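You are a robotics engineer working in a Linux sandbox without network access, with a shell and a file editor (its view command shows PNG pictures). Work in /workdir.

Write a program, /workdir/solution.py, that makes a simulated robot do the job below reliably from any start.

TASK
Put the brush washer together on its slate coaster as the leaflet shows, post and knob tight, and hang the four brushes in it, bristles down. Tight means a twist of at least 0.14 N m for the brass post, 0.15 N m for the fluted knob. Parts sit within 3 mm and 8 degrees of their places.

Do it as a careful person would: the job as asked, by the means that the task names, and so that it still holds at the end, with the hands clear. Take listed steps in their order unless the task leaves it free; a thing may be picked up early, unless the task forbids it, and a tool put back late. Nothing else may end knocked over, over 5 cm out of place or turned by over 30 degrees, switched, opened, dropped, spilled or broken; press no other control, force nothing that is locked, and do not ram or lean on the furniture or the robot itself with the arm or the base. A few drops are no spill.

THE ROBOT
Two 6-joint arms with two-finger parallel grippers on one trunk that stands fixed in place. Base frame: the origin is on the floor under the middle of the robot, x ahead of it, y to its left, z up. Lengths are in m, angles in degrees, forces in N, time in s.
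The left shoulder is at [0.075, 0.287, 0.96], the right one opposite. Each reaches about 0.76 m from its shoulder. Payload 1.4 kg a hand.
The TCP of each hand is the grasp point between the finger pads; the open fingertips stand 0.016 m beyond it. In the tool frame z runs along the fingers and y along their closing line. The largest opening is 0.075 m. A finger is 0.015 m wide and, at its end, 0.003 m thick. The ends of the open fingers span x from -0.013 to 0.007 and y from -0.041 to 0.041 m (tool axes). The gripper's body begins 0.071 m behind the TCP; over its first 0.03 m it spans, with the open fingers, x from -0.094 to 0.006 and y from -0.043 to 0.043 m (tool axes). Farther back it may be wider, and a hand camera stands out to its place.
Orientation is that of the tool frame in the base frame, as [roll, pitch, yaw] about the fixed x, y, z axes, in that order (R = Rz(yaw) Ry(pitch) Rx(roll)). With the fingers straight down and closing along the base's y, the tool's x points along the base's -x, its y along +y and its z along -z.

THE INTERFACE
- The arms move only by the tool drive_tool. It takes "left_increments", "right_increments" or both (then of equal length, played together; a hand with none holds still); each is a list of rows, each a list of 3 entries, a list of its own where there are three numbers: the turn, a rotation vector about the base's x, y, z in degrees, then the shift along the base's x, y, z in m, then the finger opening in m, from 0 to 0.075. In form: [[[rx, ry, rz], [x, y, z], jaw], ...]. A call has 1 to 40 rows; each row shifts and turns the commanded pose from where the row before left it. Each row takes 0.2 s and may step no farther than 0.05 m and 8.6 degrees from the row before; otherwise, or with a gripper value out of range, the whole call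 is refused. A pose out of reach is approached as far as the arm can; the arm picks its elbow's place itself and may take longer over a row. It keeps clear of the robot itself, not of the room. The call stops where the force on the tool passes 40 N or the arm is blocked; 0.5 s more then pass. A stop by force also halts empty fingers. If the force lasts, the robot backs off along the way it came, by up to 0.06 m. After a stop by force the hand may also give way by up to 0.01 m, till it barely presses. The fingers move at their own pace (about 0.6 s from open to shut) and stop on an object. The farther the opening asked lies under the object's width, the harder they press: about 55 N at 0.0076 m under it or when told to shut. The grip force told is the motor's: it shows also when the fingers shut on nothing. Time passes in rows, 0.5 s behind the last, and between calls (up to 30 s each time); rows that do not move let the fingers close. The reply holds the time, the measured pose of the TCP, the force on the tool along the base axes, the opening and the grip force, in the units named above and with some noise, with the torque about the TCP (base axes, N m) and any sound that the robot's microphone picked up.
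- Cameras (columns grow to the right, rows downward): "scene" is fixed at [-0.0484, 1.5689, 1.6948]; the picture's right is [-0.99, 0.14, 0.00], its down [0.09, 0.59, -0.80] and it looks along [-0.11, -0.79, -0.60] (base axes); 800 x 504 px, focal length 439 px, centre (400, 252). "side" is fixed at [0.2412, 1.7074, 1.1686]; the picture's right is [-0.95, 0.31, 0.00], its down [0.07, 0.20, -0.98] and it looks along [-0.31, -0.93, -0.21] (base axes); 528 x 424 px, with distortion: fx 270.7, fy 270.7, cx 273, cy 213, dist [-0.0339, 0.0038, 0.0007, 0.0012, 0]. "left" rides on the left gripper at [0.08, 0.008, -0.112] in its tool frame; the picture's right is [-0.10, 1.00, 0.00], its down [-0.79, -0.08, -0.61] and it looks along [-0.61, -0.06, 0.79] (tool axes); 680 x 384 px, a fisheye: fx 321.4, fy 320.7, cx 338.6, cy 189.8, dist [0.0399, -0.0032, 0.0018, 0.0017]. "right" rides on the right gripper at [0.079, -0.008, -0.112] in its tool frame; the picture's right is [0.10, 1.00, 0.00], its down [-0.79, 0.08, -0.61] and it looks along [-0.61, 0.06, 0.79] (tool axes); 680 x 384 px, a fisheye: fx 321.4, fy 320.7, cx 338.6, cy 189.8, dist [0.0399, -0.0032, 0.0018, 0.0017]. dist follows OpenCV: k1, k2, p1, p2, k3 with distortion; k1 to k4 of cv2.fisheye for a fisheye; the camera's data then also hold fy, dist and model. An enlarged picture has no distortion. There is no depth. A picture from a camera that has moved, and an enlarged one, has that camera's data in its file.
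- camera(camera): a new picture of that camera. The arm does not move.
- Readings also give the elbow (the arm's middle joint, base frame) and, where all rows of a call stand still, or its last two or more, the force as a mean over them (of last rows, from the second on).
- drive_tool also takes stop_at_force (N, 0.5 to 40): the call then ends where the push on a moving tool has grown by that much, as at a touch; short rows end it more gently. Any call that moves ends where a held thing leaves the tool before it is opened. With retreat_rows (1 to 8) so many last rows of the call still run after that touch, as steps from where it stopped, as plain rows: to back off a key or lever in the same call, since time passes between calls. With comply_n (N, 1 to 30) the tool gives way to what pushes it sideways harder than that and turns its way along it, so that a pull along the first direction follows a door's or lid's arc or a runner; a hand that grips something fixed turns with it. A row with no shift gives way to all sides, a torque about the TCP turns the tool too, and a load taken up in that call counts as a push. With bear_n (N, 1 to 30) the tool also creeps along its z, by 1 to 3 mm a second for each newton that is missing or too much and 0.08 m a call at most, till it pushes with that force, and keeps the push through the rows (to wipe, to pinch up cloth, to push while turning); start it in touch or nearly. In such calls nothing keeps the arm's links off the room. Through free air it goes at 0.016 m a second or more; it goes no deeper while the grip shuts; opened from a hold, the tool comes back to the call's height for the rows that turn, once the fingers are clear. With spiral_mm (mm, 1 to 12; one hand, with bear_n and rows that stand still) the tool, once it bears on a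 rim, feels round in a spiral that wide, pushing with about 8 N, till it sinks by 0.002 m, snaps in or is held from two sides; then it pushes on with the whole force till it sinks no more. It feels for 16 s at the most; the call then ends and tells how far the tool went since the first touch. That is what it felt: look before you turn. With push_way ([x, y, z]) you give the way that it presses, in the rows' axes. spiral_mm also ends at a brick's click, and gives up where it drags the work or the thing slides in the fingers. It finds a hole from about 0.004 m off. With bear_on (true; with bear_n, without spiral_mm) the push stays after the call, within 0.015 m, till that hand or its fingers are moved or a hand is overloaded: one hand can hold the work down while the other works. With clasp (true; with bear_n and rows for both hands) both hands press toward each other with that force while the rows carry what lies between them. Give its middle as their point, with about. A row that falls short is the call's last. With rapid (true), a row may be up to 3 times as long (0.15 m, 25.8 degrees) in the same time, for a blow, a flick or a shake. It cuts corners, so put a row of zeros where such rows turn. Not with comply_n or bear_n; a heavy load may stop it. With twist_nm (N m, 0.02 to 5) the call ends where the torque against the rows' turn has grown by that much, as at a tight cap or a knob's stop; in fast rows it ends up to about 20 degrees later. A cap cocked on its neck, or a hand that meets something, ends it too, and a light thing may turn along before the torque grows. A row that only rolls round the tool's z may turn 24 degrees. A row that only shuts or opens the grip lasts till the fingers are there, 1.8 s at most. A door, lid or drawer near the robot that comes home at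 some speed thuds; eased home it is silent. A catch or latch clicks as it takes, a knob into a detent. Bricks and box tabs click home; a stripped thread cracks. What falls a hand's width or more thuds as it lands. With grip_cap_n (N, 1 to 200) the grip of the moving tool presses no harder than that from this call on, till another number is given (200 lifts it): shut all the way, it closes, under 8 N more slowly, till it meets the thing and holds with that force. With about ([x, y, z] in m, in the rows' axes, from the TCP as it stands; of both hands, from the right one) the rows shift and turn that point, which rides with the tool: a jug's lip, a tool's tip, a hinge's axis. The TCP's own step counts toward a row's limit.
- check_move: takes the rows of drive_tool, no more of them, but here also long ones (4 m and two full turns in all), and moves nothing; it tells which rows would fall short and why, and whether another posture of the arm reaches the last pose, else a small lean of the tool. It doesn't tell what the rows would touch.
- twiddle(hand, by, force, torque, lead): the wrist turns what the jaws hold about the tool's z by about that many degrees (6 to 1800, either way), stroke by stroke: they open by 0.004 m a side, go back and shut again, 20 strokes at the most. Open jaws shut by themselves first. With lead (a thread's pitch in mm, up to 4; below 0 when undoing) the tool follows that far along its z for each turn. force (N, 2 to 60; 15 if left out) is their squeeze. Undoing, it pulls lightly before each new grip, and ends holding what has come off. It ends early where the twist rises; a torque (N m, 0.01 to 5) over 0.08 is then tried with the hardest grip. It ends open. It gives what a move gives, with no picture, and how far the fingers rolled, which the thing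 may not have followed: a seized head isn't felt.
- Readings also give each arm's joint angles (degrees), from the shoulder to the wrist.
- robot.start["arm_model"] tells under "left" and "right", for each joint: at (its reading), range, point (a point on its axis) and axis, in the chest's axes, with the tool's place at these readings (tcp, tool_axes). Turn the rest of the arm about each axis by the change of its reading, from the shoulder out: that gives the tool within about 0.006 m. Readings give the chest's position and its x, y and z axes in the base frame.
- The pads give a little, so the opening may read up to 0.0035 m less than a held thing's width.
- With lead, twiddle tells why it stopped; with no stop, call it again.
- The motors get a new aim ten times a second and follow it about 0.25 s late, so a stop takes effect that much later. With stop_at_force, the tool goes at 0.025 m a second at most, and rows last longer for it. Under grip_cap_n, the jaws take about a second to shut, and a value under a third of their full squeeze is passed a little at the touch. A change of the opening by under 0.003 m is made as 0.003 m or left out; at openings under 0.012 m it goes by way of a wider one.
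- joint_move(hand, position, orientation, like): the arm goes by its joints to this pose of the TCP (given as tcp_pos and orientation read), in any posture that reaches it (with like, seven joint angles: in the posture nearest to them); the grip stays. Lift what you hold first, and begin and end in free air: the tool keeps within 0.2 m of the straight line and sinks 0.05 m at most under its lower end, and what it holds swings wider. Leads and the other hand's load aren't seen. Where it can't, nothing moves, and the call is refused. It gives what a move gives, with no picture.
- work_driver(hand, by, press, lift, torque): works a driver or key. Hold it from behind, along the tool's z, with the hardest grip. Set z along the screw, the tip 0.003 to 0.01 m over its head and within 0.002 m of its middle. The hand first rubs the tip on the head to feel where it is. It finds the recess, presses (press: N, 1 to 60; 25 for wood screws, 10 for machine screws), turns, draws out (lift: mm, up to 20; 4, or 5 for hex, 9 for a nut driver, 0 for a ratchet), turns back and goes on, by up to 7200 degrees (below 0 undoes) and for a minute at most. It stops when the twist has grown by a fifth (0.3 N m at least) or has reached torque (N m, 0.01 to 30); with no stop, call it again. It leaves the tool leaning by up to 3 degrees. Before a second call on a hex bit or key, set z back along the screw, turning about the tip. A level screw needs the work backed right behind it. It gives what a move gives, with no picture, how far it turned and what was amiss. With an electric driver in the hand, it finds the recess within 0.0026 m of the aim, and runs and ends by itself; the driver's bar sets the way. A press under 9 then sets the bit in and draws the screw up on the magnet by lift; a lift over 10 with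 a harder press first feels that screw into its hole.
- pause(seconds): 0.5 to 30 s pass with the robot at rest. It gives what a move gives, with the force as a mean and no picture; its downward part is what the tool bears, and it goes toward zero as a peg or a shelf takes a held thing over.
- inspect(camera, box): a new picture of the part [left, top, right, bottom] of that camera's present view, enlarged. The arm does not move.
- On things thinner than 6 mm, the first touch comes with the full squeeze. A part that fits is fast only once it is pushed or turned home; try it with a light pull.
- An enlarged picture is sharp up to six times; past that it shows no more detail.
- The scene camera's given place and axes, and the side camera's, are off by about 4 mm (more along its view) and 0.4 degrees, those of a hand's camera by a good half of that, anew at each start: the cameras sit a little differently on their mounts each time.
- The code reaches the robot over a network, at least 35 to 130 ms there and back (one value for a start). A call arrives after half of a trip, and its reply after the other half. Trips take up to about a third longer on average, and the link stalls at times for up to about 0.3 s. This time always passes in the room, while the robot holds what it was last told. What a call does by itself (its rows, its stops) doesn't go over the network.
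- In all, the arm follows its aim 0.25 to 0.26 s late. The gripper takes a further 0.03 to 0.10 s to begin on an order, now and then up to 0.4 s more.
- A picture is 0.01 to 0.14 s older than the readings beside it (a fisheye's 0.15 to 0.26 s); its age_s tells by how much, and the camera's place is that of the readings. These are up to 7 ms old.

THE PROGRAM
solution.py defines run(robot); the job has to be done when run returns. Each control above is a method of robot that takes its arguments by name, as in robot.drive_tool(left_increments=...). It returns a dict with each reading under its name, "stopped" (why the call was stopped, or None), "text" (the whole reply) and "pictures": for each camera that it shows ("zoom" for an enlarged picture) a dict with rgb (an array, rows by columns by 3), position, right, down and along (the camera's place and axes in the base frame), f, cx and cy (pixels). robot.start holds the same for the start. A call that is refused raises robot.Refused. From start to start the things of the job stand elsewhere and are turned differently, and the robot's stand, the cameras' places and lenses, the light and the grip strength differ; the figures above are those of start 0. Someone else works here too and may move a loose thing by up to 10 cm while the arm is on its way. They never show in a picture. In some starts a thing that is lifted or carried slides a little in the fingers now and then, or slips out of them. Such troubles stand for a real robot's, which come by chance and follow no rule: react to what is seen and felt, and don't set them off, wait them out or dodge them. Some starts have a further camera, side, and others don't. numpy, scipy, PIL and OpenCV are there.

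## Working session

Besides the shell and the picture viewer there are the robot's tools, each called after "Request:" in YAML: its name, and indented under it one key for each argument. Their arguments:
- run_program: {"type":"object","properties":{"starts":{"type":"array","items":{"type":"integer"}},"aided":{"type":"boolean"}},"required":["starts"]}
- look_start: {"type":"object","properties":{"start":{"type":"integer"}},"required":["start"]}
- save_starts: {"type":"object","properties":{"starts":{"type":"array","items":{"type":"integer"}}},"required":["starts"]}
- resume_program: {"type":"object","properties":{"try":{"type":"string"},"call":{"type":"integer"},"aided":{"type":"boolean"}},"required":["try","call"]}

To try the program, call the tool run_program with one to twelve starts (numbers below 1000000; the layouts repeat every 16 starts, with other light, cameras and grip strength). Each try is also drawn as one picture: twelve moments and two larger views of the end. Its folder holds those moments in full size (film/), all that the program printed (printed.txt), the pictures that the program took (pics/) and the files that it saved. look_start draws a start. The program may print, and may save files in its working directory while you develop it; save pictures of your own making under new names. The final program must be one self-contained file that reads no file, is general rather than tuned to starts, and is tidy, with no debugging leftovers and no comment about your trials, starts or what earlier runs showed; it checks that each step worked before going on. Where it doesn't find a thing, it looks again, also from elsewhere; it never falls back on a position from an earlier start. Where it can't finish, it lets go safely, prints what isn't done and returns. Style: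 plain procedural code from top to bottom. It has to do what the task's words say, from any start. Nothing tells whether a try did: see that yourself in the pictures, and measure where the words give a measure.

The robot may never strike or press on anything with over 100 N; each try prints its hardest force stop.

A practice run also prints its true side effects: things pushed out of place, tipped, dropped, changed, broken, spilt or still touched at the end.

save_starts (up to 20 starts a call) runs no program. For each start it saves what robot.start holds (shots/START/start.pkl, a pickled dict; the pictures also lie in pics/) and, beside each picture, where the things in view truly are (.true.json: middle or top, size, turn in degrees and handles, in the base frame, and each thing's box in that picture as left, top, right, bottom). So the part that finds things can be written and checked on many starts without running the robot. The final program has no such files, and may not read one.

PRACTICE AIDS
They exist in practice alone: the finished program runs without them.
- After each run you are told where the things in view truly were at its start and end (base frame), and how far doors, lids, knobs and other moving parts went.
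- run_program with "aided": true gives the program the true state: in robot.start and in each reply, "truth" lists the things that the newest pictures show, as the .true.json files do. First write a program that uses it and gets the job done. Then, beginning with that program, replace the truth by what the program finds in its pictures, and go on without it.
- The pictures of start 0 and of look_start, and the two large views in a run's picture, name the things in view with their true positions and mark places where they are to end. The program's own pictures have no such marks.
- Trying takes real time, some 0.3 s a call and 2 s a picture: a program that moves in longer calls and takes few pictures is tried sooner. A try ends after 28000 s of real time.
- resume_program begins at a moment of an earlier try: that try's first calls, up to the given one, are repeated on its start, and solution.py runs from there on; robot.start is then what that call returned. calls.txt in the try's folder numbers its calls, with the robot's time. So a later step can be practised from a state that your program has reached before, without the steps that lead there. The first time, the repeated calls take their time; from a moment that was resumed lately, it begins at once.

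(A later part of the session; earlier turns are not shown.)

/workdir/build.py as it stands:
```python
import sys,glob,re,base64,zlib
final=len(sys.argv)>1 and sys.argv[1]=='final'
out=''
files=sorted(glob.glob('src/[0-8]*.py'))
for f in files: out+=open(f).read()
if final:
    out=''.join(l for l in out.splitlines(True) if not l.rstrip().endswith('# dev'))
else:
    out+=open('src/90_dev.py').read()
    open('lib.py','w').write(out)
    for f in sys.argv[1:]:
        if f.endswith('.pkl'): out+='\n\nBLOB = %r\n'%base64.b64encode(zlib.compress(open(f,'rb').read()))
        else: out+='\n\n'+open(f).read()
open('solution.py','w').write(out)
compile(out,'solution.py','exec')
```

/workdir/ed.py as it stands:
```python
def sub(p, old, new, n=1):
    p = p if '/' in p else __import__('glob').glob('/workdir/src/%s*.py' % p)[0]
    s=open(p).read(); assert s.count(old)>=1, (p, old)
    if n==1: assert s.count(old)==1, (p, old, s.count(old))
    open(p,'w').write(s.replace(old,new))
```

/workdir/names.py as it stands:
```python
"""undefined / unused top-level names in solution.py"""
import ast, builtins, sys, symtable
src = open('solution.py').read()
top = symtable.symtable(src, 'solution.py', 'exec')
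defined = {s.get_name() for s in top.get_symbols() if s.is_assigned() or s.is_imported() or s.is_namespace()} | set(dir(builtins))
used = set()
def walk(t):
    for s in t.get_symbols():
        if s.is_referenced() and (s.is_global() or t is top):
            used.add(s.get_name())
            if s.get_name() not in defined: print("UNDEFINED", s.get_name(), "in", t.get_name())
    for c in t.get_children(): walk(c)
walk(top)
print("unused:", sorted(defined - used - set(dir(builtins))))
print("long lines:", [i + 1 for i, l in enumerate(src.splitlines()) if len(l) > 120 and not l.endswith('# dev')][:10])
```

Request:
run_program:
  starts: [200,201,202,203,204,205,206,207,208,209,210,211]
  aided: false

```text
start 200: the program crashed; ended at 63 s after 41 calls; force stops 0; side effects: bw pot is still touched; picture: runs/037_start200/film.png
truly, at the start (base frame, m): slate coaster middle [0.429, 0.033, 0.751], turned 65.0 degrees; steel rinsing pot middle [0.245, 0.229, 0.768], turned 127.0 degrees; sieve plate middle [0.381, 0.319, 0.76], turned -100.0 degrees; brush holder middle [0.346, 0.621, 0.751], turned -39.0 degrees; wash brush middle [0.449, -0.11, 0.76], turned -107.0 degrees; wash brush middle [0.436, -0.152, 0.76], turned -107.0 degrees; wash brush middle [0.423, -0.194, 0.76], turned -107.0 degrees; wash brush middle [0.41, -0.236, 0.76], turned -107.0 degrees; brass post middle [0.414, 0.442, 0.788], turned -57.0 degrees; fluted knob middle [0.213, 0.088, 0.749], turned -9.0 degrees; post block middle [0.414, 0.442, 0.752], turned -57.0 degrees; leaflet middle [0.628, 0.416, 0.873], turned -78.0 degrees; brush rest middle [0.429, -0.173, 0.751], turned -17.0 degrees
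truly, at the end (base frame, m): slate coaster middle [0.429, 0.033, 0.751], turned 65.0 degrees; steel rinsing pot middle [0.242, 0.219, 0.794], turned 127.0 degrees; sieve plate middle [0.381, 0.319, 0.76], turned -100.0 degrees; brush holder middle [0.346, 0.621, 0.751], turned -39.0 degrees; wash brush middle [0.449, -0.11, 0.76], turned -107.0 degrees; wash brush middle [0.436, -0.152, 0.76], turned -107.0 degrees; wash brush middle [0.423, -0.194, 0.76], turned -107.0 degrees; wash brush middle [0.41, -0.236, 0.76], turned -107.0 degrees; brass post middle [0.414, 0.442, 0.788], turned -57.0 degrees; fluted knob middle [0.213, 0.088, 0.749], turned -9.0 degrees; post block middle [0.414, 0.442, 0.752], turned -57.0 degrees; leaflet middle [0.628, 0.416, 0.873], turned -78.0 degrees; brush rest middle [0.429, -0.173, 0.751], turned -17.0 degrees
Traceback (most recent call last):
  File "solution.py", line 1951, in run
    install(left[0])
    ~~~~~~~^^^^^^^^^
  File "solution.py", line 1934, in install
    fetch(name)
    ~~~~~^^^^^^
  File "solution.py", line 1585, in fetch
    return pick(direct[1], name, *direct[2:])
  File "solution.py", line 1541, in pick
    check_hold(hand, name)
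    ~~~~~~~~~~^^^^^^^^^^^^
  File "solution.py", line 1505, in check_hold
    if not (gripping(hand, name) and look_widely(hand, name, (SLIDE, 3 * SLIDE, spread(7, 4)), pose(hand))):
                                     ~~~~~~~~~~~^^^^^^^^^^^^^^^^^^^^^^^^^^^^^^^^^^^^^^^^^^^^^^^^^^^^^^^^^^
  File "solution.py", line 809, in look_widely
    results.append((look(hand, name) - 0.04 * len(results), remembered()))
                    ~~~~^^^^^^^^^^^^
  File "solution.py", line 800, in look
    return measure_parts(hand, close_up(hand, name), [name]).get(name, 0.0)
           ~~~~~~~~~~~~~^^^^^^^^^^^^^^^^^^^^^^^^^^^^^^^^^^^^
  File "solution.py", line 750, in measure_parts
    seen = measure(hand, pic, names)
  File "solution.py", line 722, in measure
    if held and (result["match"][held[0]] < 0.68 or result["surprise"] > 45):
                                                    ~~~~~~^^^^^^^^^^^^
KeyError: 'surprise'

start 201: the program crashed; ended at 88 s after 60 calls; force stops 0; side effects: bw pot is still touched; picture: runs/037_start201/film.png
truly, at the start (base frame, m): slate coaster middle [0.446, 0.059, 0.751], turned 129.0 degrees; steel rinsing pot middle [0.361, 0.238, 0.768], turned 49.0 degrees; sieve plate middle [0.612, 0.12, 0.76], turned 94.0 degrees; brush holder middle [0.455, 0.469, 0.751], turned -110.0 degrees; wash brush middle [0.418, -0.212, 0.76], turned -65.0 degrees; wash brush middle [0.436, -0.252, 0.76], turned -65.0 degrees; wash brush middle [0.455, -0.292, 0.76], turned -65.0 degrees; wash brush middle [0.473, -0.332, 0.76], turned -65.0 degrees; brass post middle [0.484, 0.354, 0.788], turned -105.0 degrees; fluted knob middle [0.638, -0.052, 0.749], turned -134.0 degrees; post block middle [0.484, 0.354, 0.752], turned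 -105.0 degrees; brush rest middle [0.446, -0.272, 0.751], turned 25.0 degrees
truly, at the end (base frame, m): slate coaster middle [0.446, 0.059, 0.751], turned 129.0 degrees; steel rinsing pot middle [0.357, 0.238, 0.802], turned 49.0 degrees; sieve plate middle [0.612, 0.12, 0.76], turned 94.0 degrees; brush holder middle [0.455, 0.469, 0.751], turned -110.0 degrees; wash brush middle [0.418, -0.212, 0.76], turned -65.0 degrees; wash brush middle [0.436, -0.252, 0.76], turned -65.0 degrees; wash brush middle [0.455, -0.292, 0.76], turned -65.0 degrees; wash brush middle [0.473, -0.332, 0.76], turned -65.0 degrees; brass post middle [0.484, 0.354, 0.788], turned -105.0 degrees; fluted knob middle [0.638, -0.052, 0.749], turned -134.0 degrees; brush rest middle [0.446, -0.272, 0.751], turned 25.0 degrees; post block middle [0.484, 0.354, 0.752], turned -105.0 degrees
Traceback (most recent call last):
  File "solution.py", line 1951, in run
    install(left[0])
    ~~~~~~~^^^^^^^^^
  File "solution.py", line 1934, in install
    fetch(name)
    ~~~~~^^^^^^
  File "solution.py", line 1585, in fetch
    return pick(direct[1], name, *direct[2:])
  File "solution.py", line 1541, in pick
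    check_hold(hand, name)
    ~~~~~~~~~~^^^^^^^^^^^^
  File "solution.py", line 1505, in check_hold
    if not (gripping(hand, name) and look_widely(hand, name, (SLIDE, 3 * SLIDE, spread(7, 4)), pose(hand))):
                                     ~~~~~~~~~~~^^^^^^^^^^^^^^^^^^^^^^^^^^^^^^^^^^^^^^^^^^^^^^^^^^^^^^^^^^
  File "solution.py", line 809, in look_widely
    results.append((look(hand, name) - 0.04 * len(results), remembered()))
                    ~~~~^^^^^^^^^^^^
  File "solution.py", line 800, in look
    return measure_parts(hand, close_up(hand, name), [name]).get(name, 0.0)
           ~~~~~~~~~~~~~^^^^^^^^^^^^^^^^^^^^^^^^^^^^^^^^^^^^
  File "solution.py", line 750, in measure_parts
    seen = measure(hand, pic, names)
  File "solution.py", line 722, in measure
    if held and (result["match"][held[0]] < 0.68 or result["surprise"] > 45):
                                                    ~~~~~~^^^^^^^^^^^^
KeyError: 'surprise'

start 202: the program crashed; ended at 56 s after 37 calls; force stops 0; side effects: bw pot is still touched; picture: runs/037_start202/film.png
truly, at the start (base frame, m): slate coaster middle [0.486, 0.087, 0.751], turned 127.0 degrees; steel rinsing pot middle [0.352, 0.265, 0.768], turned -125.0 degrees; sieve plate middle [0.498, 0.274, 0.76], turned -74.0 degrees; brush holder middle [0.41, 0.515, 0.751], turned 174.0 degrees; wash brush middle [0.504, -0.098, 0.76], turned -104.0 degrees; wash brush middle [0.493, -0.141, 0.76], turned -104.0 degrees; wash brush middle [0.482, -0.183, 0.76], turned -104.0 degrees; wash brush middle [0.471, -0.226, 0.76], turned -104.0 degrees; brass post middle [0.407, 0.41, 0.788], turned -73.0 degrees; fluted knob middle [0.315, 0.061, 0.749], turned -145.0 degrees; brush rest middle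 [0.487, -0.162, 0.751], turned -14.0 degrees; post block middle [0.407, 0.41, 0.752], turned -73.0 degrees
truly, at the end (base frame, m): slate coaster middle [0.486, 0.087, 0.751], turned 127.0 degrees; steel rinsing pot middle [0.346, 0.265, 0.802], turned -125.0 degrees; sieve plate middle [0.498, 0.274, 0.76], turned -74.0 degrees; brush holder middle [0.41, 0.515, 0.751], turned 174.0 degrees; wash brush middle [0.504, -0.098, 0.76], turned -104.0 degrees; wash brush middle [0.493, -0.141, 0.76], turned -104.0 degrees; wash brush middle [0.482, -0.183, 0.76], turned -104.0 degrees; wash brush middle [0.471, -0.226, 0.76], turned -104.0 degrees; brass post middle [0.407, 0.41, 0.788], turned -73.0 degrees; fluted knob middle [0.315, 0.061, 0.749], turned -145.0 degrees; post block middle [0.407, 0.41, 0.752], turned -73.0 degrees; brush rest middle [0.487, -0.162, 0.751], turned -14.0 degrees; leaflet middle [0.743, 0.351, 0.873], turned -78.0 degrees
Traceback (most recent call last):
  File "solution.py", line 1951, in run
    install(left[0])
    ~~~~~~~^^^^^^^^^
  File "solution.py", line 1934, in install
    fetch(name)
    ~~~~~^^^^^^
  File "solution.py", line 1585, in fetch
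    return pick(direct[1], name, *direct[2:])
  File "solution.py", line 1541, in pick
    check_hold(hand, name)
    ~~~~~~~~~~^^^^^^^^^^^^
  File "solution.py", line 1505, in check_hold
    if not (gripping(hand, name) and look_widely(hand, name, (SLIDE, 3 * SLIDE, spread(7, 4)), pose(hand))):
                                     ~~~~~~~~~~~^^^^^^^^^^^^^^^^^^^^^^^^^^^^^^^^^^^^^^^^^^^^^^^^^^^^^^^^^^
  File "solution.py", line 809, in look_widely
    results.append((look(hand, name) - 0.04 * len(results), remembered()))
                    ~~~~^^^^^^^^^^^^
  File "solution.py", line 800, in look
    return measure_parts(hand, close_up(hand, name), [name]).get(name, 0.0)
           ~~~~~~~~~~~~~^^^^^^^^^^^^^^^^^^^^^^^^^^^^^^^^^^^^
  File "solution.py", line 750, in measure_parts
    seen = measure(hand, pic, names)
  File "solution.py", line 722, in measure
    if held and (result["match"][held[0]] < 0.68 or result["surprise"] > 45):
                                                    ~~~~~~^^^^^^^^^^^^
KeyError: 'surprise'

start 203: the program crashed; ended at 107 s after 64 calls; force stops 0; side effects: bw pot is still touched; picture: runs/037_start203/film.png
truly, at the start (base frame, m): slate coaster middle [0.392, -0.021, 0.751], turned -168.0 degrees; steel rinsing pot middle [0.224, 0.271, 0.768], turned 71.0 degrees; sieve plate middle [0.399, 0.2, 0.76], turned -89.0 degrees; brush holder middle [0.416, 0.463, 0.751], turned 37.0 degrees; wash brush middle [0.422, -0.223, 0.76], turned -105.0 degrees; wash brush middle [0.411, -0.266, 0.76], turned -105.0 degrees; wash brush middle [0.399, -0.308, 0.76], turned -105.0 degrees; wash brush middle [0.388, -0.351, 0.76], turned -105.0 degrees; brass post middle [0.513, 0.256, 0.788], turned -115.0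 degrees; fluted knob middle [0.312, 0.115, 0.749], turned 156.0 degrees; brush rest middle [0.405, -0.287, 0.751], turned -15.0 degrees; post block middle [0.513, 0.256, 0.752], turned -115.0 degrees; leaflet middle [0.682, 0.293, 0.873], turned -87.0 degrees
truly, at the end (base frame, m): slate coaster middle [0.392, -0.021, 0.751], turned -168.0 degrees; steel rinsing pot middle [0.22, 0.259, 0.789], turned 71.0 degrees; sieve plate middle [0.399, 0.2, 0.76], turned -89.0 degrees; brush holder middle [0.416, 0.463, 0.751], turned 37.0 degrees; wash brush middle [0.422, -0.223, 0.76], turned -105.0 degrees; wash brush middle [0.411, -0.266, 0.76], turned -105.0 degrees; wash brush middle [0.399, -0.308, 0.76], turned -105.0 degrees; wash brush middle [0.388, -0.351, 0.76], turned -105.0 degrees; brass post middle [0.513, 0.256, 0.788], turned -115.0 degrees; fluted knob middle [0.312, 0.115, 0.749], turned 156.0 degrees; post block middle [0.513, 0.256, 0.752], turned -115.0 degrees
Traceback (most recent call last):
  File "solution.py", line 1951, in run
    install(left[0])
    ~~~~~~~^^^^^^^^^
  File "solution.py", line 1934, in install
    fetch(name)
    ~~~~~^^^^^^
  File "solution.py", line 1585, in fetch
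    return pick(direct[1], name, *direct[2:])
  File "solution.py", line 1541, in pick
    check_hold(hand, name)
    ~~~~~~~~~~^^^^^^^^^^^^
  File "solution.py", line 1505, in check_hold
    if not (gripping(hand, name) and look_widely(hand, name, (SLIDE, 3 * SLIDE, spread(7, 4)), pose(hand))):
                                     ~~~~~~~~~~~^^^^^^^^^^^^^^^^^^^^^^^^^^^^^^^^^^^^^^^^^^^^^^^^^^^^^^^^^^
  File "solution.py", line 809, in look_widely
    results.append((look(hand, name) - 0.04 * len(results), remembered()))
                    ~~~~^^^^^^^^^^^^
  File "solution.py", line 800, in look
    return measure_parts(hand, close_up(hand, name), [name]).get(name, 0.0)
           ~~~~~~~~~~~~~^^^^^^^^^^^^^^^^^^^^^^^^^^^^^^^^^^^^
  File "solution.py", line 750, in measure_parts
    seen = measure(hand, pic, names)
  File "solution.py", line 722, in measure
    if held and (result["match"][held[0]] < 0.68 or result["surprise"] > 45):
                                                    ~~~~~~^^^^^^^^^^^^
KeyError: 'surprise'

start 204: the program crashed; ended at 78 s after 47 calls; force stops 0; side effects: bw pot is still touched; picture: runs/037_start204/film.png
truly, at the start (base frame, m): slate coaster middle [0.455, -0.025, 0.751], turned 94.0 degrees; steel rinsing pot middle [0.358, 0.245, 0.768], turned -5.0 degrees; sieve plate middle [0.5, 0.206, 0.76], turned -160.0 degrees; brush holder middle [0.572, 0.521, 0.751], turned -167.0 degrees; wash brush middle [0.451, -0.188, 0.76], turned -83.0 degrees; wash brush middle [0.456, -0.232, 0.76], turned -83.0 degrees; wash brush middle [0.461, -0.275, 0.76], turned -83.0 degrees; wash brush middle [0.467, -0.319, 0.76], turned -83.0 degrees; brass post middle [0.42, 0.421, 0.788], turned -115.0 degrees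; fluted knob middle [0.558, 0.062, 0.749], turned -175.0 degrees; brush rest middle [0.459, -0.253, 0.751], turned 7.0 degrees; post block middle [0.42, 0.421, 0.752], turned -115.0 degrees
truly, at the end (base frame, m): slate coaster middle [0.455, -0.025, 0.751], turned 94.0 degrees; steel rinsing pot middle [0.354, 0.247, 0.805], turned -5.0 degrees; sieve plate middle [0.5, 0.206, 0.76], turned -160.0 degrees; brush holder middle [0.572, 0.521, 0.751], turned -167.0 degrees; wash brush middle [0.451, -0.188, 0.76], turned -83.0 degrees; wash brush middle [0.456, -0.232, 0.76], turned -83.0 degrees; wash brush middle [0.461, -0.275, 0.76], turned -83.0 degrees; wash brush middle [0.467, -0.319, 0.76], turned -83.0 degrees; brass post middle [0.42, 0.421, 0.788], turned -115.0 degrees; fluted knob middle [0.558, 0.062, 0.749], turned -175.0 degrees; post block middle [0.42, 0.421, 0.752], turned -115.0 degrees; brush rest middle [0.459, -0.253, 0.751], turned 7.0 degrees; leaflet middle [0.735, 0.236, 0.873], turned -82.0 degrees
Traceback (most recent call last):
  File "solution.py", line 1951, in run
    install(left[0])
    ~~~~~~~^^^^^^^^^
  File "solution.py", line 1934, in install
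    fetch(name)
    ~~~~~^^^^^^
  File "solution.py", line 1585, in fetch
    return pick(direct[1], name, *direct[2:])
  File "solution.py", line 1541, in pick
    check_hold(hand, name)
    ~~~~~~~~~~^^^^^^^^^^^^
  File "solution.py", line 1505, in check_hold
    if not (gripping(hand, name) and look_widely(hand, name, (SLIDE, 3 * SLIDE, spread(7, 4)), pose(hand))):
                                     ~~~~~~~~~~~^^^^^^^^^^^^^^^^^^^^^^^^^^^^^^^^^^^^^^^^^^^^^^^^^^^^^^^^^^
  File "solution.py", line 809, in look_widely
    results.append((look(hand, name) - 0.04 * len(results), remembered()))
                    ~~~~^^^^^^^^^^^^
  File "solution.py", line 800, in look
    return measure_parts(hand, close_up(hand, name), [name]).get(name, 0.0)
           ~~~~~~~~~~~~~^^^^^^^^^^^^^^^^^^^^^^^^^^^^^^^^^^^^
  File "solution.py", line 750, in measure_parts
    seen = measure(hand, pic, names)
  File "solution.py", line 722, in measure
    if held and (result["match"][held[0]] < 0.68 or result["surprise"] > 45):
                                                    ~~~~~~^^^^^^^^^^^^
KeyError: 'surprise'

start 205: the program crashed; ended at 47 s after 33 calls; force stops 0; side effects: bw pot is still touched; picture: runs/037_start205/film.png
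truly, at the start (base frame, m): slate coaster middle [0.529, -0.11, 0.751], turned -69.0 degrees; steel rinsing pot middle [0.494, 0.204, 0.768], turned -176.0 degrees; sieve plate middle [0.477, 0.071, 0.76], turned 175.0 degrees; brush holder middle [0.433, 0.336, 0.751], turned 164.0 degrees; wash brush middle [0.396, -0.26, 0.76], turned -97.0 degrees; wash brush middle [0.391, -0.304, 0.76], turned -97.0 degrees; wash brush middle [0.386, -0.347, 0.76], turned -97.0 degrees; wash brush middle [0.381, -0.391, 0.76], turned -97.0 degrees; brass post middle [0.59, 0.235, 0.788], turned -83.0 degrees; fluted knob middle [0.563, 0.078, 0.749], turned -44.0 degrees; brush rest middle [0.389, -0.325, 0.751], turned -7.0 degrees; post block middle [0.59, 0.235, 0.752], turned -83.0 degrees
truly, at the end (base frame, m): slate coaster middle [0.529, -0.11, 0.751], turned -69.0 degrees; steel rinsing pot middle [0.484, 0.206, 0.795], turned -176.0 degrees; sieve plate middle [0.477, 0.071, 0.76], turned 175.0 degrees; brush holder middle [0.433, 0.336, 0.751], turned 164.0 degrees; wash brush middle [0.396, -0.26, 0.76], turned -97.0 degrees; wash brush middle [0.391, -0.304, 0.76], turned -97.0 degrees; wash brush middle [0.386, -0.347, 0.76], turned -97.0 degrees; wash brush middle [0.381, -0.391, 0.76], turned -97.0 degrees; brass post middle [0.59, 0.235, 0.788], turned -83.0 degrees; fluted knob middle [0.563, 0.078, 0.749], turned -44.0 degrees; post block middle [0.59, 0.235, 0.752], turned -83.0 degrees; brush rest middle [0.389, -0.325, 0.751], turned -7.0 degrees; leaflet middle [0.761, 0.206, 0.873], turned -83.0 degrees
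Traceback (most recent call last):
  File "solution.py", line 1951, in run
    install(left[0])
    ~~~~~~~^^^^^^^^^
  File "solution.py", line 1934, in install
    fetch(name)
    ~~~~~^^^^^^
  File "solution.py", line 1585, in fetch
    return pick(direct[1], name, *direct[2:])
  File "solution.py", line 1541, in pick
    check_hold(hand, name)
    ~~~~~~~~~~^^^^^^^^^^^^
  File "solution.py", line 1505, in check_hold
    if not (gripping(hand, name) and look_widely(hand, name, (SLIDE, 3 * SLIDE, spread(7, 4)), pose(hand))):
                                     ~~~~~~~~~~~^^^^^^^^^^^^^^^^^^^^^^^^^^^^^^^^^^^^^^^^^^^^^^^^^^^^^^^^^^
  File "solution.py", line 809, in look_widely
    results.append((look(hand, name) - 0.04 * len(results), remembered()))
                    ~~~~^^^^^^^^^^^^
  File "solution.py", line 800, in look
    return measure_parts(hand, close_up(hand, name), [name]).get(name, 0.0)
           ~~~~~~~~~~~~~^^^^^^^^^^^^^^^^^^^^^^^^^^^^^^^^^^^^
  File "solution.py", line 750, in measure_parts
    seen = measure(hand, pic, names)
  File "solution.py", line 722, in measure
    if held and (result["match"][held[0]] < 0.68 or result["surprise"] > 45):
                                                    ~~~~~~^^^^^^^^^^^^
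KeyError: 'surprise'

start 206: the program crashed; ended at 71 s after 43 calls; force stops 0; side effects: bw pot is still touched; picture: runs/037_start206/film.png
truly, at the start (base frame, m): slate coaster middle [0.475, 0.067, 0.751], turned 7.0 degrees; steel rinsing pot middle [0.331, 0.259, 0.768], turned 78.0 degrees; sieve plate middle [0.56, 0.258, 0.76], turned -155.0 degrees; brush holder middle [0.39, 0.461, 0.751], turned 112.0 degrees; wash brush middle [0.487, -0.151, 0.76], turned -69.0 degrees; wash brush middle [0.503, -0.192, 0.76], turned -69.0 degrees; wash brush middle [0.519, -0.233, 0.76], turned -69.0 degrees; wash brush middle [0.535, -0.274, 0.76], turned -69.0 degrees; brass post middle [0.416, 0.361, 0.788], turned -98.0 degrees; fluted knob middle [0.422, -0.068, 0.749], turned 49.0 degrees; post block middle [0.416, 0.361, 0.752], turned -98.0 degrees; brush rest middle [0.511, -0.213, 0.751], turned 21.0 degrees
truly, at the end (base frame, m): slate coaster middle [0.475, 0.067, 0.751], turned 7.0 degrees; steel rinsing pot middle [0.326, 0.259, 0.805], turned 79.0 degrees; sieve plate middle [0.56, 0.258, 0.76], turned -155.0 degrees; brush holder middle [0.39, 0.461, 0.751], turned 112.0 degrees; wash brush middle [0.487, -0.151, 0.76], turned -69.0 degrees; wash brush middle [0.503, -0.192, 0.76], turned -69.0 degrees; wash brush middle [0.519, -0.233, 0.76], turned -69.0 degrees; wash brush middle [0.535, -0.274, 0.76], turned -69.0 degrees; brass post middle [0.416, 0.361, 0.788], turned -98.0 degrees; fluted knob middle [0.422, -0.068, 0.749], turned 49.0 degrees; post block middle [0.416, 0.361, 0.752], turned -98.0 degrees; brush rest middle [0.511, -0.213, 0.751], turned 21.0 degrees; leaflet middle [0.753, 0.294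, 0.873], turned -83.0 degrees
Traceback (most recent call last):
  File "solution.py", line 1951, in run
    install(left[0])
    ~~~~~~~^^^^^^^^^
  File "solution.py", line 1934, in install
    fetch(name)
    ~~~~~^^^^^^
  File "solution.py", line 1585, in fetch
    return pick(direct[1], name, *direct[2:])
  File "solution.py", line 1541, in pick
    check_hold(hand, name)
    ~~~~~~~~~~^^^^^^^^^^^^
  File "solution.py", line 1505, in check_hold
    if not (gripping(hand, name) and look_widely(hand, name, (SLIDE, 3 * SLIDE, spread(7, 4)), pose(hand))):
                                     ~~~~~~~~~~~^^^^^^^^^^^^^^^^^^^^^^^^^^^^^^^^^^^^^^^^^^^^^^^^^^^^^^^^^^
  File "solution.py", line 809, in look_widely
    results.append((look(hand, name) - 0.04 * len(results), remembered()))
                    ~~~~^^^^^^^^^^^^
  File "solution.py", line 800, in look
    return measure_parts(hand, close_up(hand, name), [name]).get(name, 0.0)
           ~~~~~~~~~~~~~^^^^^^^^^^^^^^^^^^^^^^^^^^^^^^^^^^^^
  File "solution.py", line 750, in measure_parts
    seen = measure(hand, pic, names)
  File "solution.py", line 722, in measure
    if held and (result["match"][held[0]] < 0.68 or result["surprise"] > 45):
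                                                    ~~~~~~^^^^^^^^^^^^
KeyError: 'surprise'

start 207: the program crashed; ended at 113 s after 66 calls; force stops 0; side effects: bw pot is still touched; picture: runs/037_start207/film.png
truly, at the start (base frame, m): slate coaster middle [0.425, 0.005, 0.751], turned -106.0 degrees; steel rinsing pot middle [0.228, 0.175, 0.768], turned -58.0 degrees; sieve plate middle [0.378, 0.208, 0.76], turned -12.0 degrees; brush holder middle [0.212, 0.33, 0.751], turned -174.0 degrees; wash brush middle [0.449, -0.187, 0.76], turned -114.0 degrees; wash brush middle [0.431, -0.227, 0.76], turned -114.0 degrees; wash brush middle [0.413, -0.268, 0.76], turned -114.0 degrees; wash brush middle [0.395, -0.308, 0.76], turned -114.0 degrees; brass post middle [0.331, 0.32, 0.788], turned -115.0 degrees; fluted knob middle [0.254, 0.021, 0.749], turned -88.0 degrees; brush rest middle [0.422, -0.248, 0.751], turned -24.0 degrees; post block middle [0.331, 0.32, 0.752], turned -115.0 degrees; leaflet middle [0.652, 0.227, 0.873], turned -85.0 degrees
truly, at the end (base frame, m): slate coaster middle [0.425, 0.005, 0.751], turned -106.0 degrees; steel rinsing pot middle [0.226, 0.173, 0.799], turned -58.0 degrees; sieve plate middle [0.378, 0.208, 0.76], turned -12.0 degrees; brush holder middle [0.212, 0.33, 0.751], turned -174.0 degrees; wash brush middle [0.449, -0.187, 0.76], turned -114.0 degrees; wash brush middle [0.431, -0.227, 0.76], turned -114.0 degrees; wash brush middle [0.413, -0.268, 0.76], turned -114.0 degrees; wash brush middle [0.395, -0.308, 0.76], turned -114.0 degrees; brass post middle [0.331, 0.32, 0.788], turned -115.0 degrees; fluted knob middle [0.254, 0.021, 0.749], turned -88.0 degrees; post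 block middle [0.331, 0.32, 0.752], turned -115.0 degrees; leaflet middle [0.652, 0.227, 0.873], turned -85.0 degrees
Traceback (most recent call last):
  File "solution.py", line 1951, in run
    install(left[0])
    ~~~~~~~^^^^^^^^^
  File "solution.py", line 1934, in install
    fetch(name)
    ~~~~~^^^^^^
  File "solution.py", line 1585, in fetch
    return pick(direct[1], name, *direct[2:])
  File "solution.py", line 1541, in pick
    check_hold(hand, name)
    ~~~~~~~~~~^^^^^^^^^^^^
  File "solution.py", line 1505, in check_hold
    if not (gripping(hand, name) and look_widely(hand, name, (SLIDE, 3 * SLIDE, spread(7, 4)), pose(hand))):
                                     ~~~~~~~~~~~^^^^^^^^^^^^^^^^^^^^^^^^^^^^^^^^^^^^^^^^^^^^^^^^^^^^^^^^^^
  File "solution.py", line 809, in look_widely
    results.append((look(hand, name) - 0.04 * len(results), remembered()))
                    ~~~~^^^^^^^^^^^^
  File "solution.py", line 800, in look
    return measure_parts(hand, close_up(hand, name), [name]).get(name, 0.0)
           ~~~~~~~~~~~~~^^^^^^^^^^^^^^^^^^^^^^^^^^^^^^^^^^^^
  File "solution.py", line 750, in measure_parts
    seen = measure(hand, pic, names)
  File "solution.py", line 722, in measure
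    if held and (result["match"][held[0]] < 0.68 or result["surprise"] > 45):
                                                    ~~~~~~^^^^^^^^^^^^
KeyError: 'surprise'

start 208: the program crashed; ended at 46 s after 32 calls; force stops 0; side effects: bw pot is still touched; picture: runs/037_start208/film.png
truly, at the start (base frame, m): slate coaster middle [0.388, -0.022, 0.751], turned 1.0 degrees; steel rinsing pot middle [0.593, -0.163, 0.768], turned -94.0 degrees; sieve plate middle [0.557, -0.002, 0.76], turned 24.0 degrees; brush holder middle [0.438, 0.276, 0.751], turned 58.0 degrees; wash brush middle [0.487, -0.272, 0.76], turned -97.0 degrees; wash brush middle [0.482, -0.316, 0.76], turned -97.0 degrees; wash brush middle [0.476, -0.36, 0.76], turned -97.0 degrees; wash brush middle [0.47, -0.403, 0.76], turned -97.0 degrees; brass post middle [0.599, 0.276, 0.788], turned -87.0 degrees; fluted knob middle [0.489, -0.187, 0.749], turned -84.0 degrees; brush rest middle [0.479, -0.338, 0.751], turned -7.0 degrees; post block middle [0.599, 0.276, 0.752], turned -87.0 degrees
truly, at the end (base frame, m): slate coaster middle [0.388, -0.022, 0.751], turned 1.0 degrees; steel rinsing pot middle [0.585, -0.165, 0.792], turned -94.0 degrees; sieve plate middle [0.557, -0.002, 0.76], turned 24.0 degrees; brush holder middle [0.438, 0.276, 0.751], turned 58.0 degrees; wash brush middle [0.487, -0.272, 0.76], turned -97.0 degrees; wash brush middle [0.482, -0.316, 0.76], turned -97.0 degrees; wash brush middle [0.476, -0.36, 0.76], turned -97.0 degrees; wash brush middle [0.47, -0.403, 0.76], turned -97.0 degrees; brass post middle [0.599, 0.276, 0.788], turned -87.0 degrees; fluted knob middle [0.489, -0.187, 0.749], turned -84.0 degrees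; brush rest middle [0.479, -0.338, 0.751], turned -7.0 degrees; post block middle [0.599, 0.276, 0.752], turned -87.0 degrees; leaflet middle [0.799, 0.223, 0.873], turned -101.0 degrees
Traceback (most recent call last):
  File "solution.py", line 1951, in run
    install(left[0])
    ~~~~~~~^^^^^^^^^
  File "solution.py", line 1934, in install
    fetch(name)
    ~~~~~^^^^^^
  File "solution.py", line 1585, in fetch
    return pick(direct[1], name, *direct[2:])
  File "solution.py", line 1541, in pick
    check_hold(hand, name)
    ~~~~~~~~~~^^^^^^^^^^^^
  File "solution.py", line 1505, in check_hold
    if not (gripping(hand, name) and look_widely(hand, name, (SLIDE, 3 * SLIDE, spread(7, 4)), pose(hand))):
                                     ~~~~~~~~~~~^^^^^^^^^^^^^^^^^^^^^^^^^^^^^^^^^^^^^^^^^^^^^^^^^^^^^^^^^^
  File "solution.py", line 809, in look_widely
    results.append((look(hand, name) - 0.04 * len(results), remembered()))
                    ~~~~^^^^^^^^^^^^
  File "solution.py", line 800, in look
    return measure_parts(hand, close_up(hand, name), [name]).get(name, 0.0)
           ~~~~~~~~~~~~~^^^^^^^^^^^^^^^^^^^^^^^^^^^^^^^^^^^^
  File "solution.py", line 750, in measure_parts
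    seen = measure(hand, pic, names)
  File "solution.py", line 722, in measure
    if held and (result["match"][held[0]] < 0.68 or result["surprise"] > 45):
                                                    ~~~~~~^^^^^^^^^^^^
KeyError: 'surprise'

start 209: the program crashed; ended at 103 s after 62 calls; force stops 0; side effects: bw pot is still touched; picture: runs/037_start209/film.png
truly, at the start (base frame, m): slate coaster middle [0.323, 0.071, 0.751], turned 25.0 degrees; steel rinsing pot middle [0.283, 0.27, 0.768], turned 178.0 degrees; sieve plate middle [0.54, 0.122, 0.76], turned 137.0 degrees; brush holder middle [0.369, 0.433, 0.751], turned -172.0 degrees; wash brush middle [0.422, -0.112, 0.76], turned -85.0 degrees; wash brush middle [0.426, -0.156, 0.76], turned -85.0 degrees; wash brush middle [0.429, -0.2, 0.76], turned -85.0 degrees; wash brush middle [0.433, -0.244, 0.76], turned -85.0 degrees; brass post middle [0.466, 0.339, 0.788], turned -52.0 degrees; fluted knob middle [0.579, -0.057, 0.749], turned -153.0 degrees; brush rest middle [0.427, -0.178, 0.751], turned 5.0 degrees; post block middle [0.466, 0.339, 0.752], turned -52.0 degrees; leaflet middle [0.702, 0.439, 0.873], turned -98.0 degrees
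truly, at the end (base frame, m): slate coaster middle [0.323, 0.071, 0.751], turned 25.0 degrees; steel rinsing pot middle [0.28, 0.271, 0.805], turned 178.0 degrees; sieve plate middle [0.54, 0.122, 0.76], turned 137.0 degrees; brush holder middle [0.369, 0.433, 0.751], turned -172.0 degrees; wash brush middle [0.422, -0.112, 0.76], turned -85.0 degrees; wash brush middle [0.426, -0.156, 0.76], turned -85.0 degrees; wash brush middle [0.429, -0.2, 0.76], turned -85.0 degrees; wash brush middle [0.433, -0.244, 0.76], turned -85.0 degrees; brass post middle [0.466, 0.339, 0.788], turned -52.0 degrees; fluted knob middle [0.579, -0.057, 0.749], turned -153.0 degrees; brush rest middle [0.427, -0.178, 0.751], turned 5.0 degrees; post block middle [0.466, 0.339, 0.752], turned -52.0 degrees; leaflet middle [0.702, 0.439, 0.873], turned -98.0 degrees
Traceback (most recent call last):
  File "solution.py", line 1951, in run
    install(left[0])
    ~~~~~~~^^^^^^^^^
  File "solution.py", line 1934, in install
    fetch(name)
    ~~~~~^^^^^^
  File "solution.py", line 1585, in fetch
    return pick(direct[1], name, *direct[2:])
  File "solution.py", line 1541, in pick
    check_hold(hand, name)
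    ~~~~~~~~~~^^^^^^^^^^^^
  File "solution.py", line 1505, in check_hold
    if not (gripping(hand, name) and look_widely(hand, name, (SLIDE, 3 * SLIDE, spread(7, 4)), pose(hand))):
                                     ~~~~~~~~~~~^^^^^^^^^^^^^^^^^^^^^^^^^^^^^^^^^^^^^^^^^^^^^^^^^^^^^^^^^^
  File "solution.py", line 809, in look_widely
    results.append((look(hand, name) - 0.04 * len(results), remembered()))
                    ~~~~^^^^^^^^^^^^
  File "solution.py", line 800, in look
    return measure_parts(hand, close_up(hand, name), [name]).get(name, 0.0)
           ~~~~~~~~~~~~~^^^^^^^^^^^^^^^^^^^^^^^^^^^^^^^^^^^^
  File "solution.py", line 750, in measure_parts
    seen = measure(hand, pic, names)
  File "solution.py", line 722, in measure
    if held and (result["match"][held[0]] < 0.68 or result["surprise"] > 45):
                                                    ~~~~~~^^^^^^^^^^^^
KeyError: 'surprise'

start 210: the program crashed; ended at 93 s after 58 calls; force stops 0; side effects: bw pot is still touched; picture: runs/037_start210/film.png
truly, at the start (base frame, m): slate coaster middle [0.35, 0.003, 0.751], turned 74.0 degrees; steel rinsing pot middle [0.304, 0.358, 0.768], turned 173.0 degrees; sieve plate middle [0.388, 0.171, 0.76], turned -73.0 degrees; brush holder middle [0.316, 0.538, 0.751], turned -95.0 degrees; wash brush middle [0.414, -0.187, 0.76], turned -85.0 degrees; wash brush middle [0.417, -0.231, 0.76], turned -85.0 degrees; wash brush middle [0.421, -0.275, 0.76], turned -85.0 degrees; wash brush middle [0.424, -0.318, 0.76], turned -85.0 degrees; brass post middle [0.432, 0.397, 0.788], turned -62.0 degrees; fluted knob middle [0.474, 0.0, 0.749], turned 1.0 degrees; brush rest middle [0.419, -0.253, 0.751], turned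 5.0 degrees; post block middle [0.432, 0.397, 0.752], turned -62.0 degrees; leaflet middle [0.608, 0.316, 0.873], turned -83.0 degrees
truly, at the end (base frame, m): slate coaster middle [0.35, 0.003, 0.751], turned 74.0 degrees; steel rinsing pot middle [0.298, 0.357, 0.806], turned 173.0 degrees; sieve plate middle [0.388, 0.171, 0.76], turned -73.0 degrees; brush holder middle [0.316, 0.538, 0.751], turned -95.0 degrees; wash brush middle [0.414, -0.187, 0.76], turned -85.0 degrees; wash brush middle [0.417, -0.231, 0.76], turned -85.0 degrees; wash brush middle [0.421, -0.275, 0.76], turned -85.0 degrees; wash brush middle [0.424, -0.318, 0.76], turned -85.0 degrees; brass post middle [0.432, 0.397, 0.788], turned -62.0 degrees; fluted knob middle [0.474, 0.0, 0.749], turned 1.0 degrees; post block middle [0.432, 0.397, 0.752], turned -62.0 degrees; brush rest middle [0.419, -0.253, 0.751], turned 5.0 degrees; leaflet middle [0.608, 0.316, 0.873], turned -83.0 degrees
Traceback (most recent call last):
  File "solution.py", line 1951, in run
    install(left[0])
    ~~~~~~~^^^^^^^^^
  File "solution.py", line 1934, in install
    fetch(name)
    ~~~~~^^^^^^
  File "solution.py", line 1585, in fetch
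    return pick(direct[1], name, *direct[2:])
  File "solution.py", line 1541, in pick
    check_hold(hand, name)
    ~~~~~~~~~~^^^^^^^^^^^^
  File "solution.py", line 1505, in check_hold
    if not (gripping(hand, name) and look_widely(hand, name, (SLIDE, 3 * SLIDE, spread(7, 4)), pose(hand))):
                                     ~~~~~~~~~~~^^^^^^^^^^^^^^^^^^^^^^^^^^^^^^^^^^^^^^^^^^^^^^^^^^^^^^^^^^
  File "solution.py", line 809, in look_widely
    results.append((look(hand, name) - 0.04 * len(results), remembered()))
                    ~~~~^^^^^^^^^^^^
  File "solution.py", line 800, in look
    return measure_parts(hand, close_up(hand, name), [name]).get(name, 0.0)
           ~~~~~~~~~~~~~^^^^^^^^^^^^^^^^^^^^^^^^^^^^^^^^^^^^
  File "solution.py", line 750, in measure_parts
    seen = measure(hand, pic, names)
  File "solution.py", line 722, in measure
    if held and (result["match"][held[0]] < 0.68 or result["surprise"] > 45):
                                                    ~~~~~~^^^^^^^^^^^^
KeyError: 'surprise'

start 211: the program crashed; ended at 84 s after 52 calls; force stops 0; side effects: bw pot is still touched; picture: runs/037_start211/film.png
truly, at the start (base frame, m): slate coaster middle [0.238, 0.044, 0.751], turned 83.0 degrees; steel rinsing pot middle [0.227, 0.236, 0.768], turned 118.0 degrees; sieve plate middle [0.467, 0.116, 0.76], turned 8.0 degrees; brush holder middle [0.441, 0.516, 0.751], turned 179.0 degrees; wash brush middle [0.433, -0.179, 0.76], turned -97.0 degrees; wash brush middle [0.427, -0.222, 0.76], turned -97.0 degrees; wash brush middle [0.422, -0.266, 0.76], turned -97.0 degrees; wash brush middle [0.417, -0.31, 0.76], turned -97.0 degrees; brass post middle [0.34, 0.284, 0.788], turned -90.0 degrees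; fluted knob middle [0.401, -0.049, 0.749], turned -168.0 degrees; post block middle [0.34, 0.284, 0.752], turned -90.0 degrees; brush rest middle [0.425, -0.244, 0.751], turned -7.0 degrees; leaflet middle [0.646, 0.391, 0.873], turned -85.0 degrees
truly, at the end (base frame, m): slate coaster middle [0.238, 0.044, 0.751], turned 83.0 degrees; steel rinsing pot middle [0.226, 0.229, 0.794], turned 118.0 degrees; sieve plate middle [0.467, 0.116, 0.76], turned 8.0 degrees; brush holder middle [0.441, 0.516, 0.751], turned 179.0 degrees; wash brush middle [0.433, -0.179, 0.76], turned -97.0 degrees; wash brush middle [0.427, -0.222, 0.76], turned -97.0 degrees; wash brush middle [0.422, -0.266, 0.76], turned -97.0 degrees; wash brush middle [0.417, -0.31, 0.76], turned -97.0 degrees; brass post middle [0.34, 0.284, 0.788], turned -90.0 degrees; fluted knob middle [0.401, -0.049, 0.749], turned -168.0 degrees; post block middle [0.34, 0.284, 0.752], turned -90.0 degrees; leaflet middle [0.646, 0.391, 0.873], turned -85.0 degrees
Traceback (most recent call last):
  File "solution.py", line 1951, in run
    install(left[0])
    ~~~~~~~^^^^^^^^^
  File "solution.py", line 1934, in install
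    fetch(name)
    ~~~~~^^^^^^
  File "solution.py", line 1585, in fetch
    return pick(direct[1], name, *direct[2:])
  File "solution.py", line 1541, in pick
    check_hold(hand, name)
    ~~~~~~~~~~^^^^^^^^^^^^
  File "solution.py", line 1505, in check_hold
    if not (gripping(hand, name) and look_widely(hand, name, (SLIDE, 3 * SLIDE, spread(7, 4)), pose(hand))):
                                     ~~~~~~~~~~~^^^^^^^^^^^^^^^^^^^^^^^^^^^^^^^^^^^^^^^^^^^^^^^^^^^^^^^^^^
  File "solution.py", line 809, in look_widely
    results.append((look(hand, name) - 0.04 * len(results), remembered()))
                    ~~~~^^^^^^^^^^^^
  File "solution.py", line 800, in look
    return measure_parts(hand, close_up(hand, name), [name]).get(name, 0.0)
           ~~~~~~~~~~~~~^^^^^^^^^^^^^^^^^^^^^^^^^^^^^^^^^^^^
  File "solution.py", line 750, in measure_parts
    seen = measure(hand, pic, names)
  File "solution.py", line 722, in measure
    if held and (result["match"][held[0]] < 0.68 or result["surprise"] > 45):
                                                    ~~~~~~^^^^^^^^^^^^
KeyError: 'surprise'
```

```bash
cd /workdir && grep -n "# dev" src/[0-8]*.py | cut -c1-260; echo; cat src/90_dev.py
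```

```text
src/40_vision.py:128:        dev = {}  # dev
src/40_vision.py:137:            dev[name] = (u, good)  # dev
src/40_vision.py:148:    DEV["points"] = dev  # dev
src/40_vision.py:150:            "surprise": surprise, "dev": dev,  # dev
src/40_vision.py:177:    dump_case(hand, pic, names, results)  # dev
src/40_vision.py:191:        show(hand, pic, names, result)  # dev
src/40_vision.py:198:            against_truth(names)  # dev
src/40_vision.py:248:    DEV["truth"] = reply.get("truth")  # dev
src/50_motion.py:38:    dev_leaflet(hand, poses)  # dev
src/50_motion.py:44:        note_text(reply)  # dev
src/50_motion.py:156:    log("  no clear route", best[0])  # dev
src/50_motion.py:191:        log("TROUBLE", step.__name__, trouble)  # dev
src/55_finding.py:129:                log("found", name, pose(name)[:3, 3] / MM, pose(name)[:3, 2])  # dev
src/55_finding.py:131:            show(hand, zoom, [name], best_fit(hand, zoom, [name]))  # dev
src/62_placing.py:55:    log("gripped", name, S[hand]["width"], logo(inv(grip_pose(name, pose(name), lean, spin)) @ pose(hand)) * ([57.3] * 3 + [1000] * 3))  # dev
src/62_placing.py:103:        log("plan", name, direct, relay[:4])  # dev
src/62_placing.py:154:    log("views %.1f %.1f apart %.0f" % (best[0][0], across[0][0], angle(best[0][2], across[0][2])), best[0][1][:3, 3], across[0][1][:3, 3])  # dev
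src/62_placing.py:163:    off = inv(seat(name)) @ pose(name)  # dev
src/62_placing.py:164:    log("   step", "%.1f" % (lift / MM), off[:3, 3] / MM, "%.1f" % miss(name)[2], "lag", (S[hand]["aim"] - S[hand]["read"])[:3, 3] / MM, S["reply"][hand + "_ft_force"])  # dev
src/62_placing.py:186:    log("   lowered", "%.1f" % (lift / MM), np.array(miss(name)) * [1000, 1000, 1])  # dev
src/62_placing.py:228:    log("placed", name, seen, np.array(miss(name)) * [1000, 1000, 1])  # dev
src/62_placing.py:273:    log("rings", hardness)  # dev
src/70_screwing.py:53:    log("strokes", min(options))  # dev
src/70_screwing.py:113:    log("   stroke %.0f" % turn, "push", push, "twist", twists, "h %.2f" % (miss(name)[1] / MM), dev_turns())  # dev
src/70_screwing.py:130:    checkpoint(name + "down")  # dev
src/80_main.py:56:            checkpoint(name.replace(" ", ""))  # dev
src/80_main.py:59:                checkpoint(name + "tight")  # dev
src/80_main.py:63:            log("TROUBLE", name, trouble)  # dev
src/80_main.py:64:            checkpoint("trouble%d" % S["reply"]["clock"])  # dev
src/80_main.py:73:        checkpoint("survey")  # dev



import pickle, time
from PIL import Image
np.set_printoptions(precision=2, suppress=True, linewidth=220)
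DEV = {"n": 0, "t0": time.time(), "file": None}


def log(*a):
    if DEV["file"] is None:
        DEV["file"] = open("log.txt", "w")
    print("[%4.0f|%4.0f]" % (S.get("reply", {}).get("clock", 0), time.time() - DEV["t0"]), *a, file=DEV["file"], flush=True)


def note_text(reply):
    for line in reply["text"].splitlines():
        if not re.match(r"(clock|chest|truth|(left|right)(_| joints allow))", line):
            log("  TEXT", line[:300])


def show(hand, pic, names, result):
    DEV["n"] += 1
    img = ((pic["rgb"] / 255.) ** 0.7 * 255).astype(np.uint8).copy()
    for name in names:
        u, good = result["dev"][name]
        for p, g in zip(u, good):
            cv2.circle(img, tuple((p * 16).astype(int)), 11, (0, 255, 0) if g > .4 else (255, 0, 255), -1, cv2.LINE_AA, 4)
    Image.fromarray(img[::-1, ::-1]).save("fit%03d.jpg" % DEV["n"], quality=88)
    exp = relative(names, "camera " + hand)[0]
    log("  fit%03d" % DEV["n"], hand, "x%.1f" % (pic["f"] / 321), "sur %.0f" % result["surprise"], " | ".join(
        "%s %.2f/%d d%.1fmm %.1fdeg" % (n, result["match"][n], len(result["dev"][n][0]), norm(a[:3, 3] - b[:3, 3]) / MM, angle(a[:3, 2], b[:3, 2]))
        for n, a, b in zip(names, exp, result["poses"])))


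def truth(word, reply=None):
    return [t for t in (reply or S["robot"].start)["truth"] if word in t["name"]]


def put_truth():
    for name, word in (("coaster", "coaster"), ("pot", "pot"), ("sieve", "sieve"), ("holder", "holder"), ("knob", "knob"), ("post", "brass")):
        t = truth(word)[0]
        put(name, None, frame(rz(t["yaw"] + 30 * (name == "post")), t["centre"][:2] + [t["foot_top_z"][0]]),
            spread([1, 1, 3] if name == "post" else [.05, .05, 2 * (name == "holder")], [1, 1, .1]))
    put("block", "post", shift(z=-0.006), spread(0, 0))
    attach("block", None)
    for i, t in enumerate(truth("wash")):
        R = rz(t["yaw"] + 90) @ ry(90)
        put(BRUSHES[i], None, frame(R, np.array(t["centre"]) - R[:, 2] * 0.085), spread([1, 1, 0], 1))


WORDS = {"post": "brass", "brush": "wash", "block": "block"}
CENTRE = {"coaster": 11.5, "pot": 28, "sieve": 20, "post": 42.5, "holder": 11, "knob": 9.5, "brush": 85, "block": 12}


def against_truth(names):
    if not DEV.get("truth"):
        return
    out = []
    for n in names:
        if kind(n) in CENTRE:
            c = apply(pose(n), [0, 0, CENTRE[kind(n)] * MM])
            ts = [t for t in DEV["truth"] if WORDS.get(kind(n), kind(n)) in t["name"]]
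            if ts:
                t = min(ts, key=lambda t: norm(c - t["centre"]))
                out.append("%s %s z%.0f tilt %.0f/%s yaw %s" % (n, np.round((c - t["centre"]) / MM), t["foot_top_z"][0] / MM, angle(pose(n)[:3, 2], UP), t["tilt"], t["yaw"]))
    if out: log("         truth:", " | ".join(out))


def checkpoint(tag):
    state = {k: v for k, v in S.items() if k not in ("robot", "reply")}
    pickle.dump((state, THINGS, S["reply"]["clock"]), open("ck_%s.pkl" % tag, "wb"))
    log("CHECKPOINT", tag, "clock", S["reply"]["clock"])


def restore(robot, blob):
    import base64, zlib
    state, things, _ = pickle.loads(zlib.decompress(base64.b64decode(blob)))
    S.update(state, robot=robot, reply=robot.start)
    THINGS.update(things)
    take_reply(robot.start)


def dev_turns():
    t = {w: [x for x in S["reply"].get("truth", []) if w in x["name"]] for w in ("knob", "holder", "brass", "pot", "coaster")}
    return " ".join("%s %.0f/%d/%.0f" % (w, v[0]["yaw"], v[0]["tilt"], v[0]["foot_top_z"][0] / MM) for w, v in t.items() if v)


def dump_case(hand, pic, names, results):
    if len(results) > 1 and pic["f"] > 400:
        DEV["case"] = DEV.get("case", 0) + 1
        log("  case%03d" % DEV["case"], names, ["/".join("%.2f" % v for v in r["match"].values()) + " s%.0f" % r["surprise"] for r in results])
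        if DEV["case"] < 60:
            state = {k: v for k, v in S.items() if k not in ("robot", "reply", "bare")}
            pickle.dump((state, THINGS, hand, {k: v for k, v in pic.items() if k not in ("log", "field", "soft")}, names, DEV.get("truth")), open("case%03d.pkl" % DEV["case"], "wb"))


def dev_leaflet(hand, poses):
    for t in (DEV.get("truth") or []) + S["reply"].get("truth", []):
        if t["name"] == "leaflet": DEV["leaflet"] = t
    t = DEV.get("leaflet")
    if t:
        d = rz(wrap(t["yaw"] + 90, 180))[:, 0]
        up = d * 0.5 + UP * 0.866
        B = frame(np.stack([up, np.cross(np.cross(up, rz(90) @ d), up), np.cross(up, rz(90) @ d)], 1), np.array(t["centre"]) * [1, 1, 0] - 0.0965 * d + TABLE * UP + 0.15 * up)
        gap = 1
        for T in poses[::2] + poses[-1:]:
            balls = hand_balls(true_tool(hand, T)[0], S[hand]["jaw"])
            q = np.maximum(abs(apply(inv(B), balls[:, :3])) - [0.15, 0.21, 0.002], 0)
            gap = min(gap, (np.linalg.norm(q, axis=1) - balls[:, 3]).min())
        if gap < min(0.03, DEV.get("leaf_gap", 1) - 0.002):
            DEV["leaf_gap"] = gap
            log("LEAFLET gap %.0f mm" % (gap / MM), hand, poses[-1][:3, 3])
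```

```bash
cd /workdir && sed -n 145,153p src/40_vision.py && cat > _e.py <<'EOF'
from ed import sub
sub('40', '''            "surprise": surprise, "dev": dev,  # dev
            "merit": sum(match.values()) - surprise / 200}''', '''            "dev": dev,  # dev
            "merit": sum(match.values()) - surprise / 200}''')
sub('40', '''"doubt": doubt, "match": match,
''', '''"doubt": doubt, "match": match, "surprise": surprise,
''')
sub('80', '''    except (Defeat, Trouble, robot.Refused) as trouble:''', '''    except Exception as trouble:''')
EOF
python3 _e.py && python3 build.py final && python3 names.py && grep -n "surprise" solution.py && python3 - <<'EOF'
# every string key that the final build reads must also be written somewhere in it, or come from the robot
import ast,re
src=open('/workdir/solution.py').read()
tree=ast.parse(src)
read=set();written=set()
for n in ast.walk(tree):
    if isinstance(n,ast.Subscript) and isinstance(n.slice,ast.Constant) and isinstance(n.slice.value,str):
        (read if isinstance(n.ctx,ast.Load) else written).add(n.slice.value)
    if isinstance(n,ast.Dict):
        written|={k.value for k in n.keys if isinstance(k,ast.Constant)}
    if isinstance(n,ast.Call):
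        written|={k.arg for k in n.keywords}
print("read but never written:",sorted(read-written))
EOF
```

```text
        y = y + step
        place()
    surprise = float(y @ np.linalg.solve(prior, y))
    DEV["points"] = dev  # dev
    return {"poses": [scene[name] for name in names], "doubt": doubt, "match": match,
            "surprise": surprise, "dev": dev,  # dev
            "merit": sum(match.values()) - surprise / 200}


unused: ['ConvexHull', '_', 'run']
long lines: []
680:    surprise = float(y @ np.linalg.solve(prior, y))
681:    return {"poses": [scene[name] for name in names], "doubt": doubt, "match": match, "surprise": surprise,
682:            "merit": sum(match.values()) - surprise / 200}
722:        if held and (result["match"][held[0]] < 0.68 or result["surprise"] > 45):
read but never written: ['along', 'cx', 'cy', 'dist', 'down', 'f', 'pictures', 'position', 'rgb', 'stopped', 'text']
```

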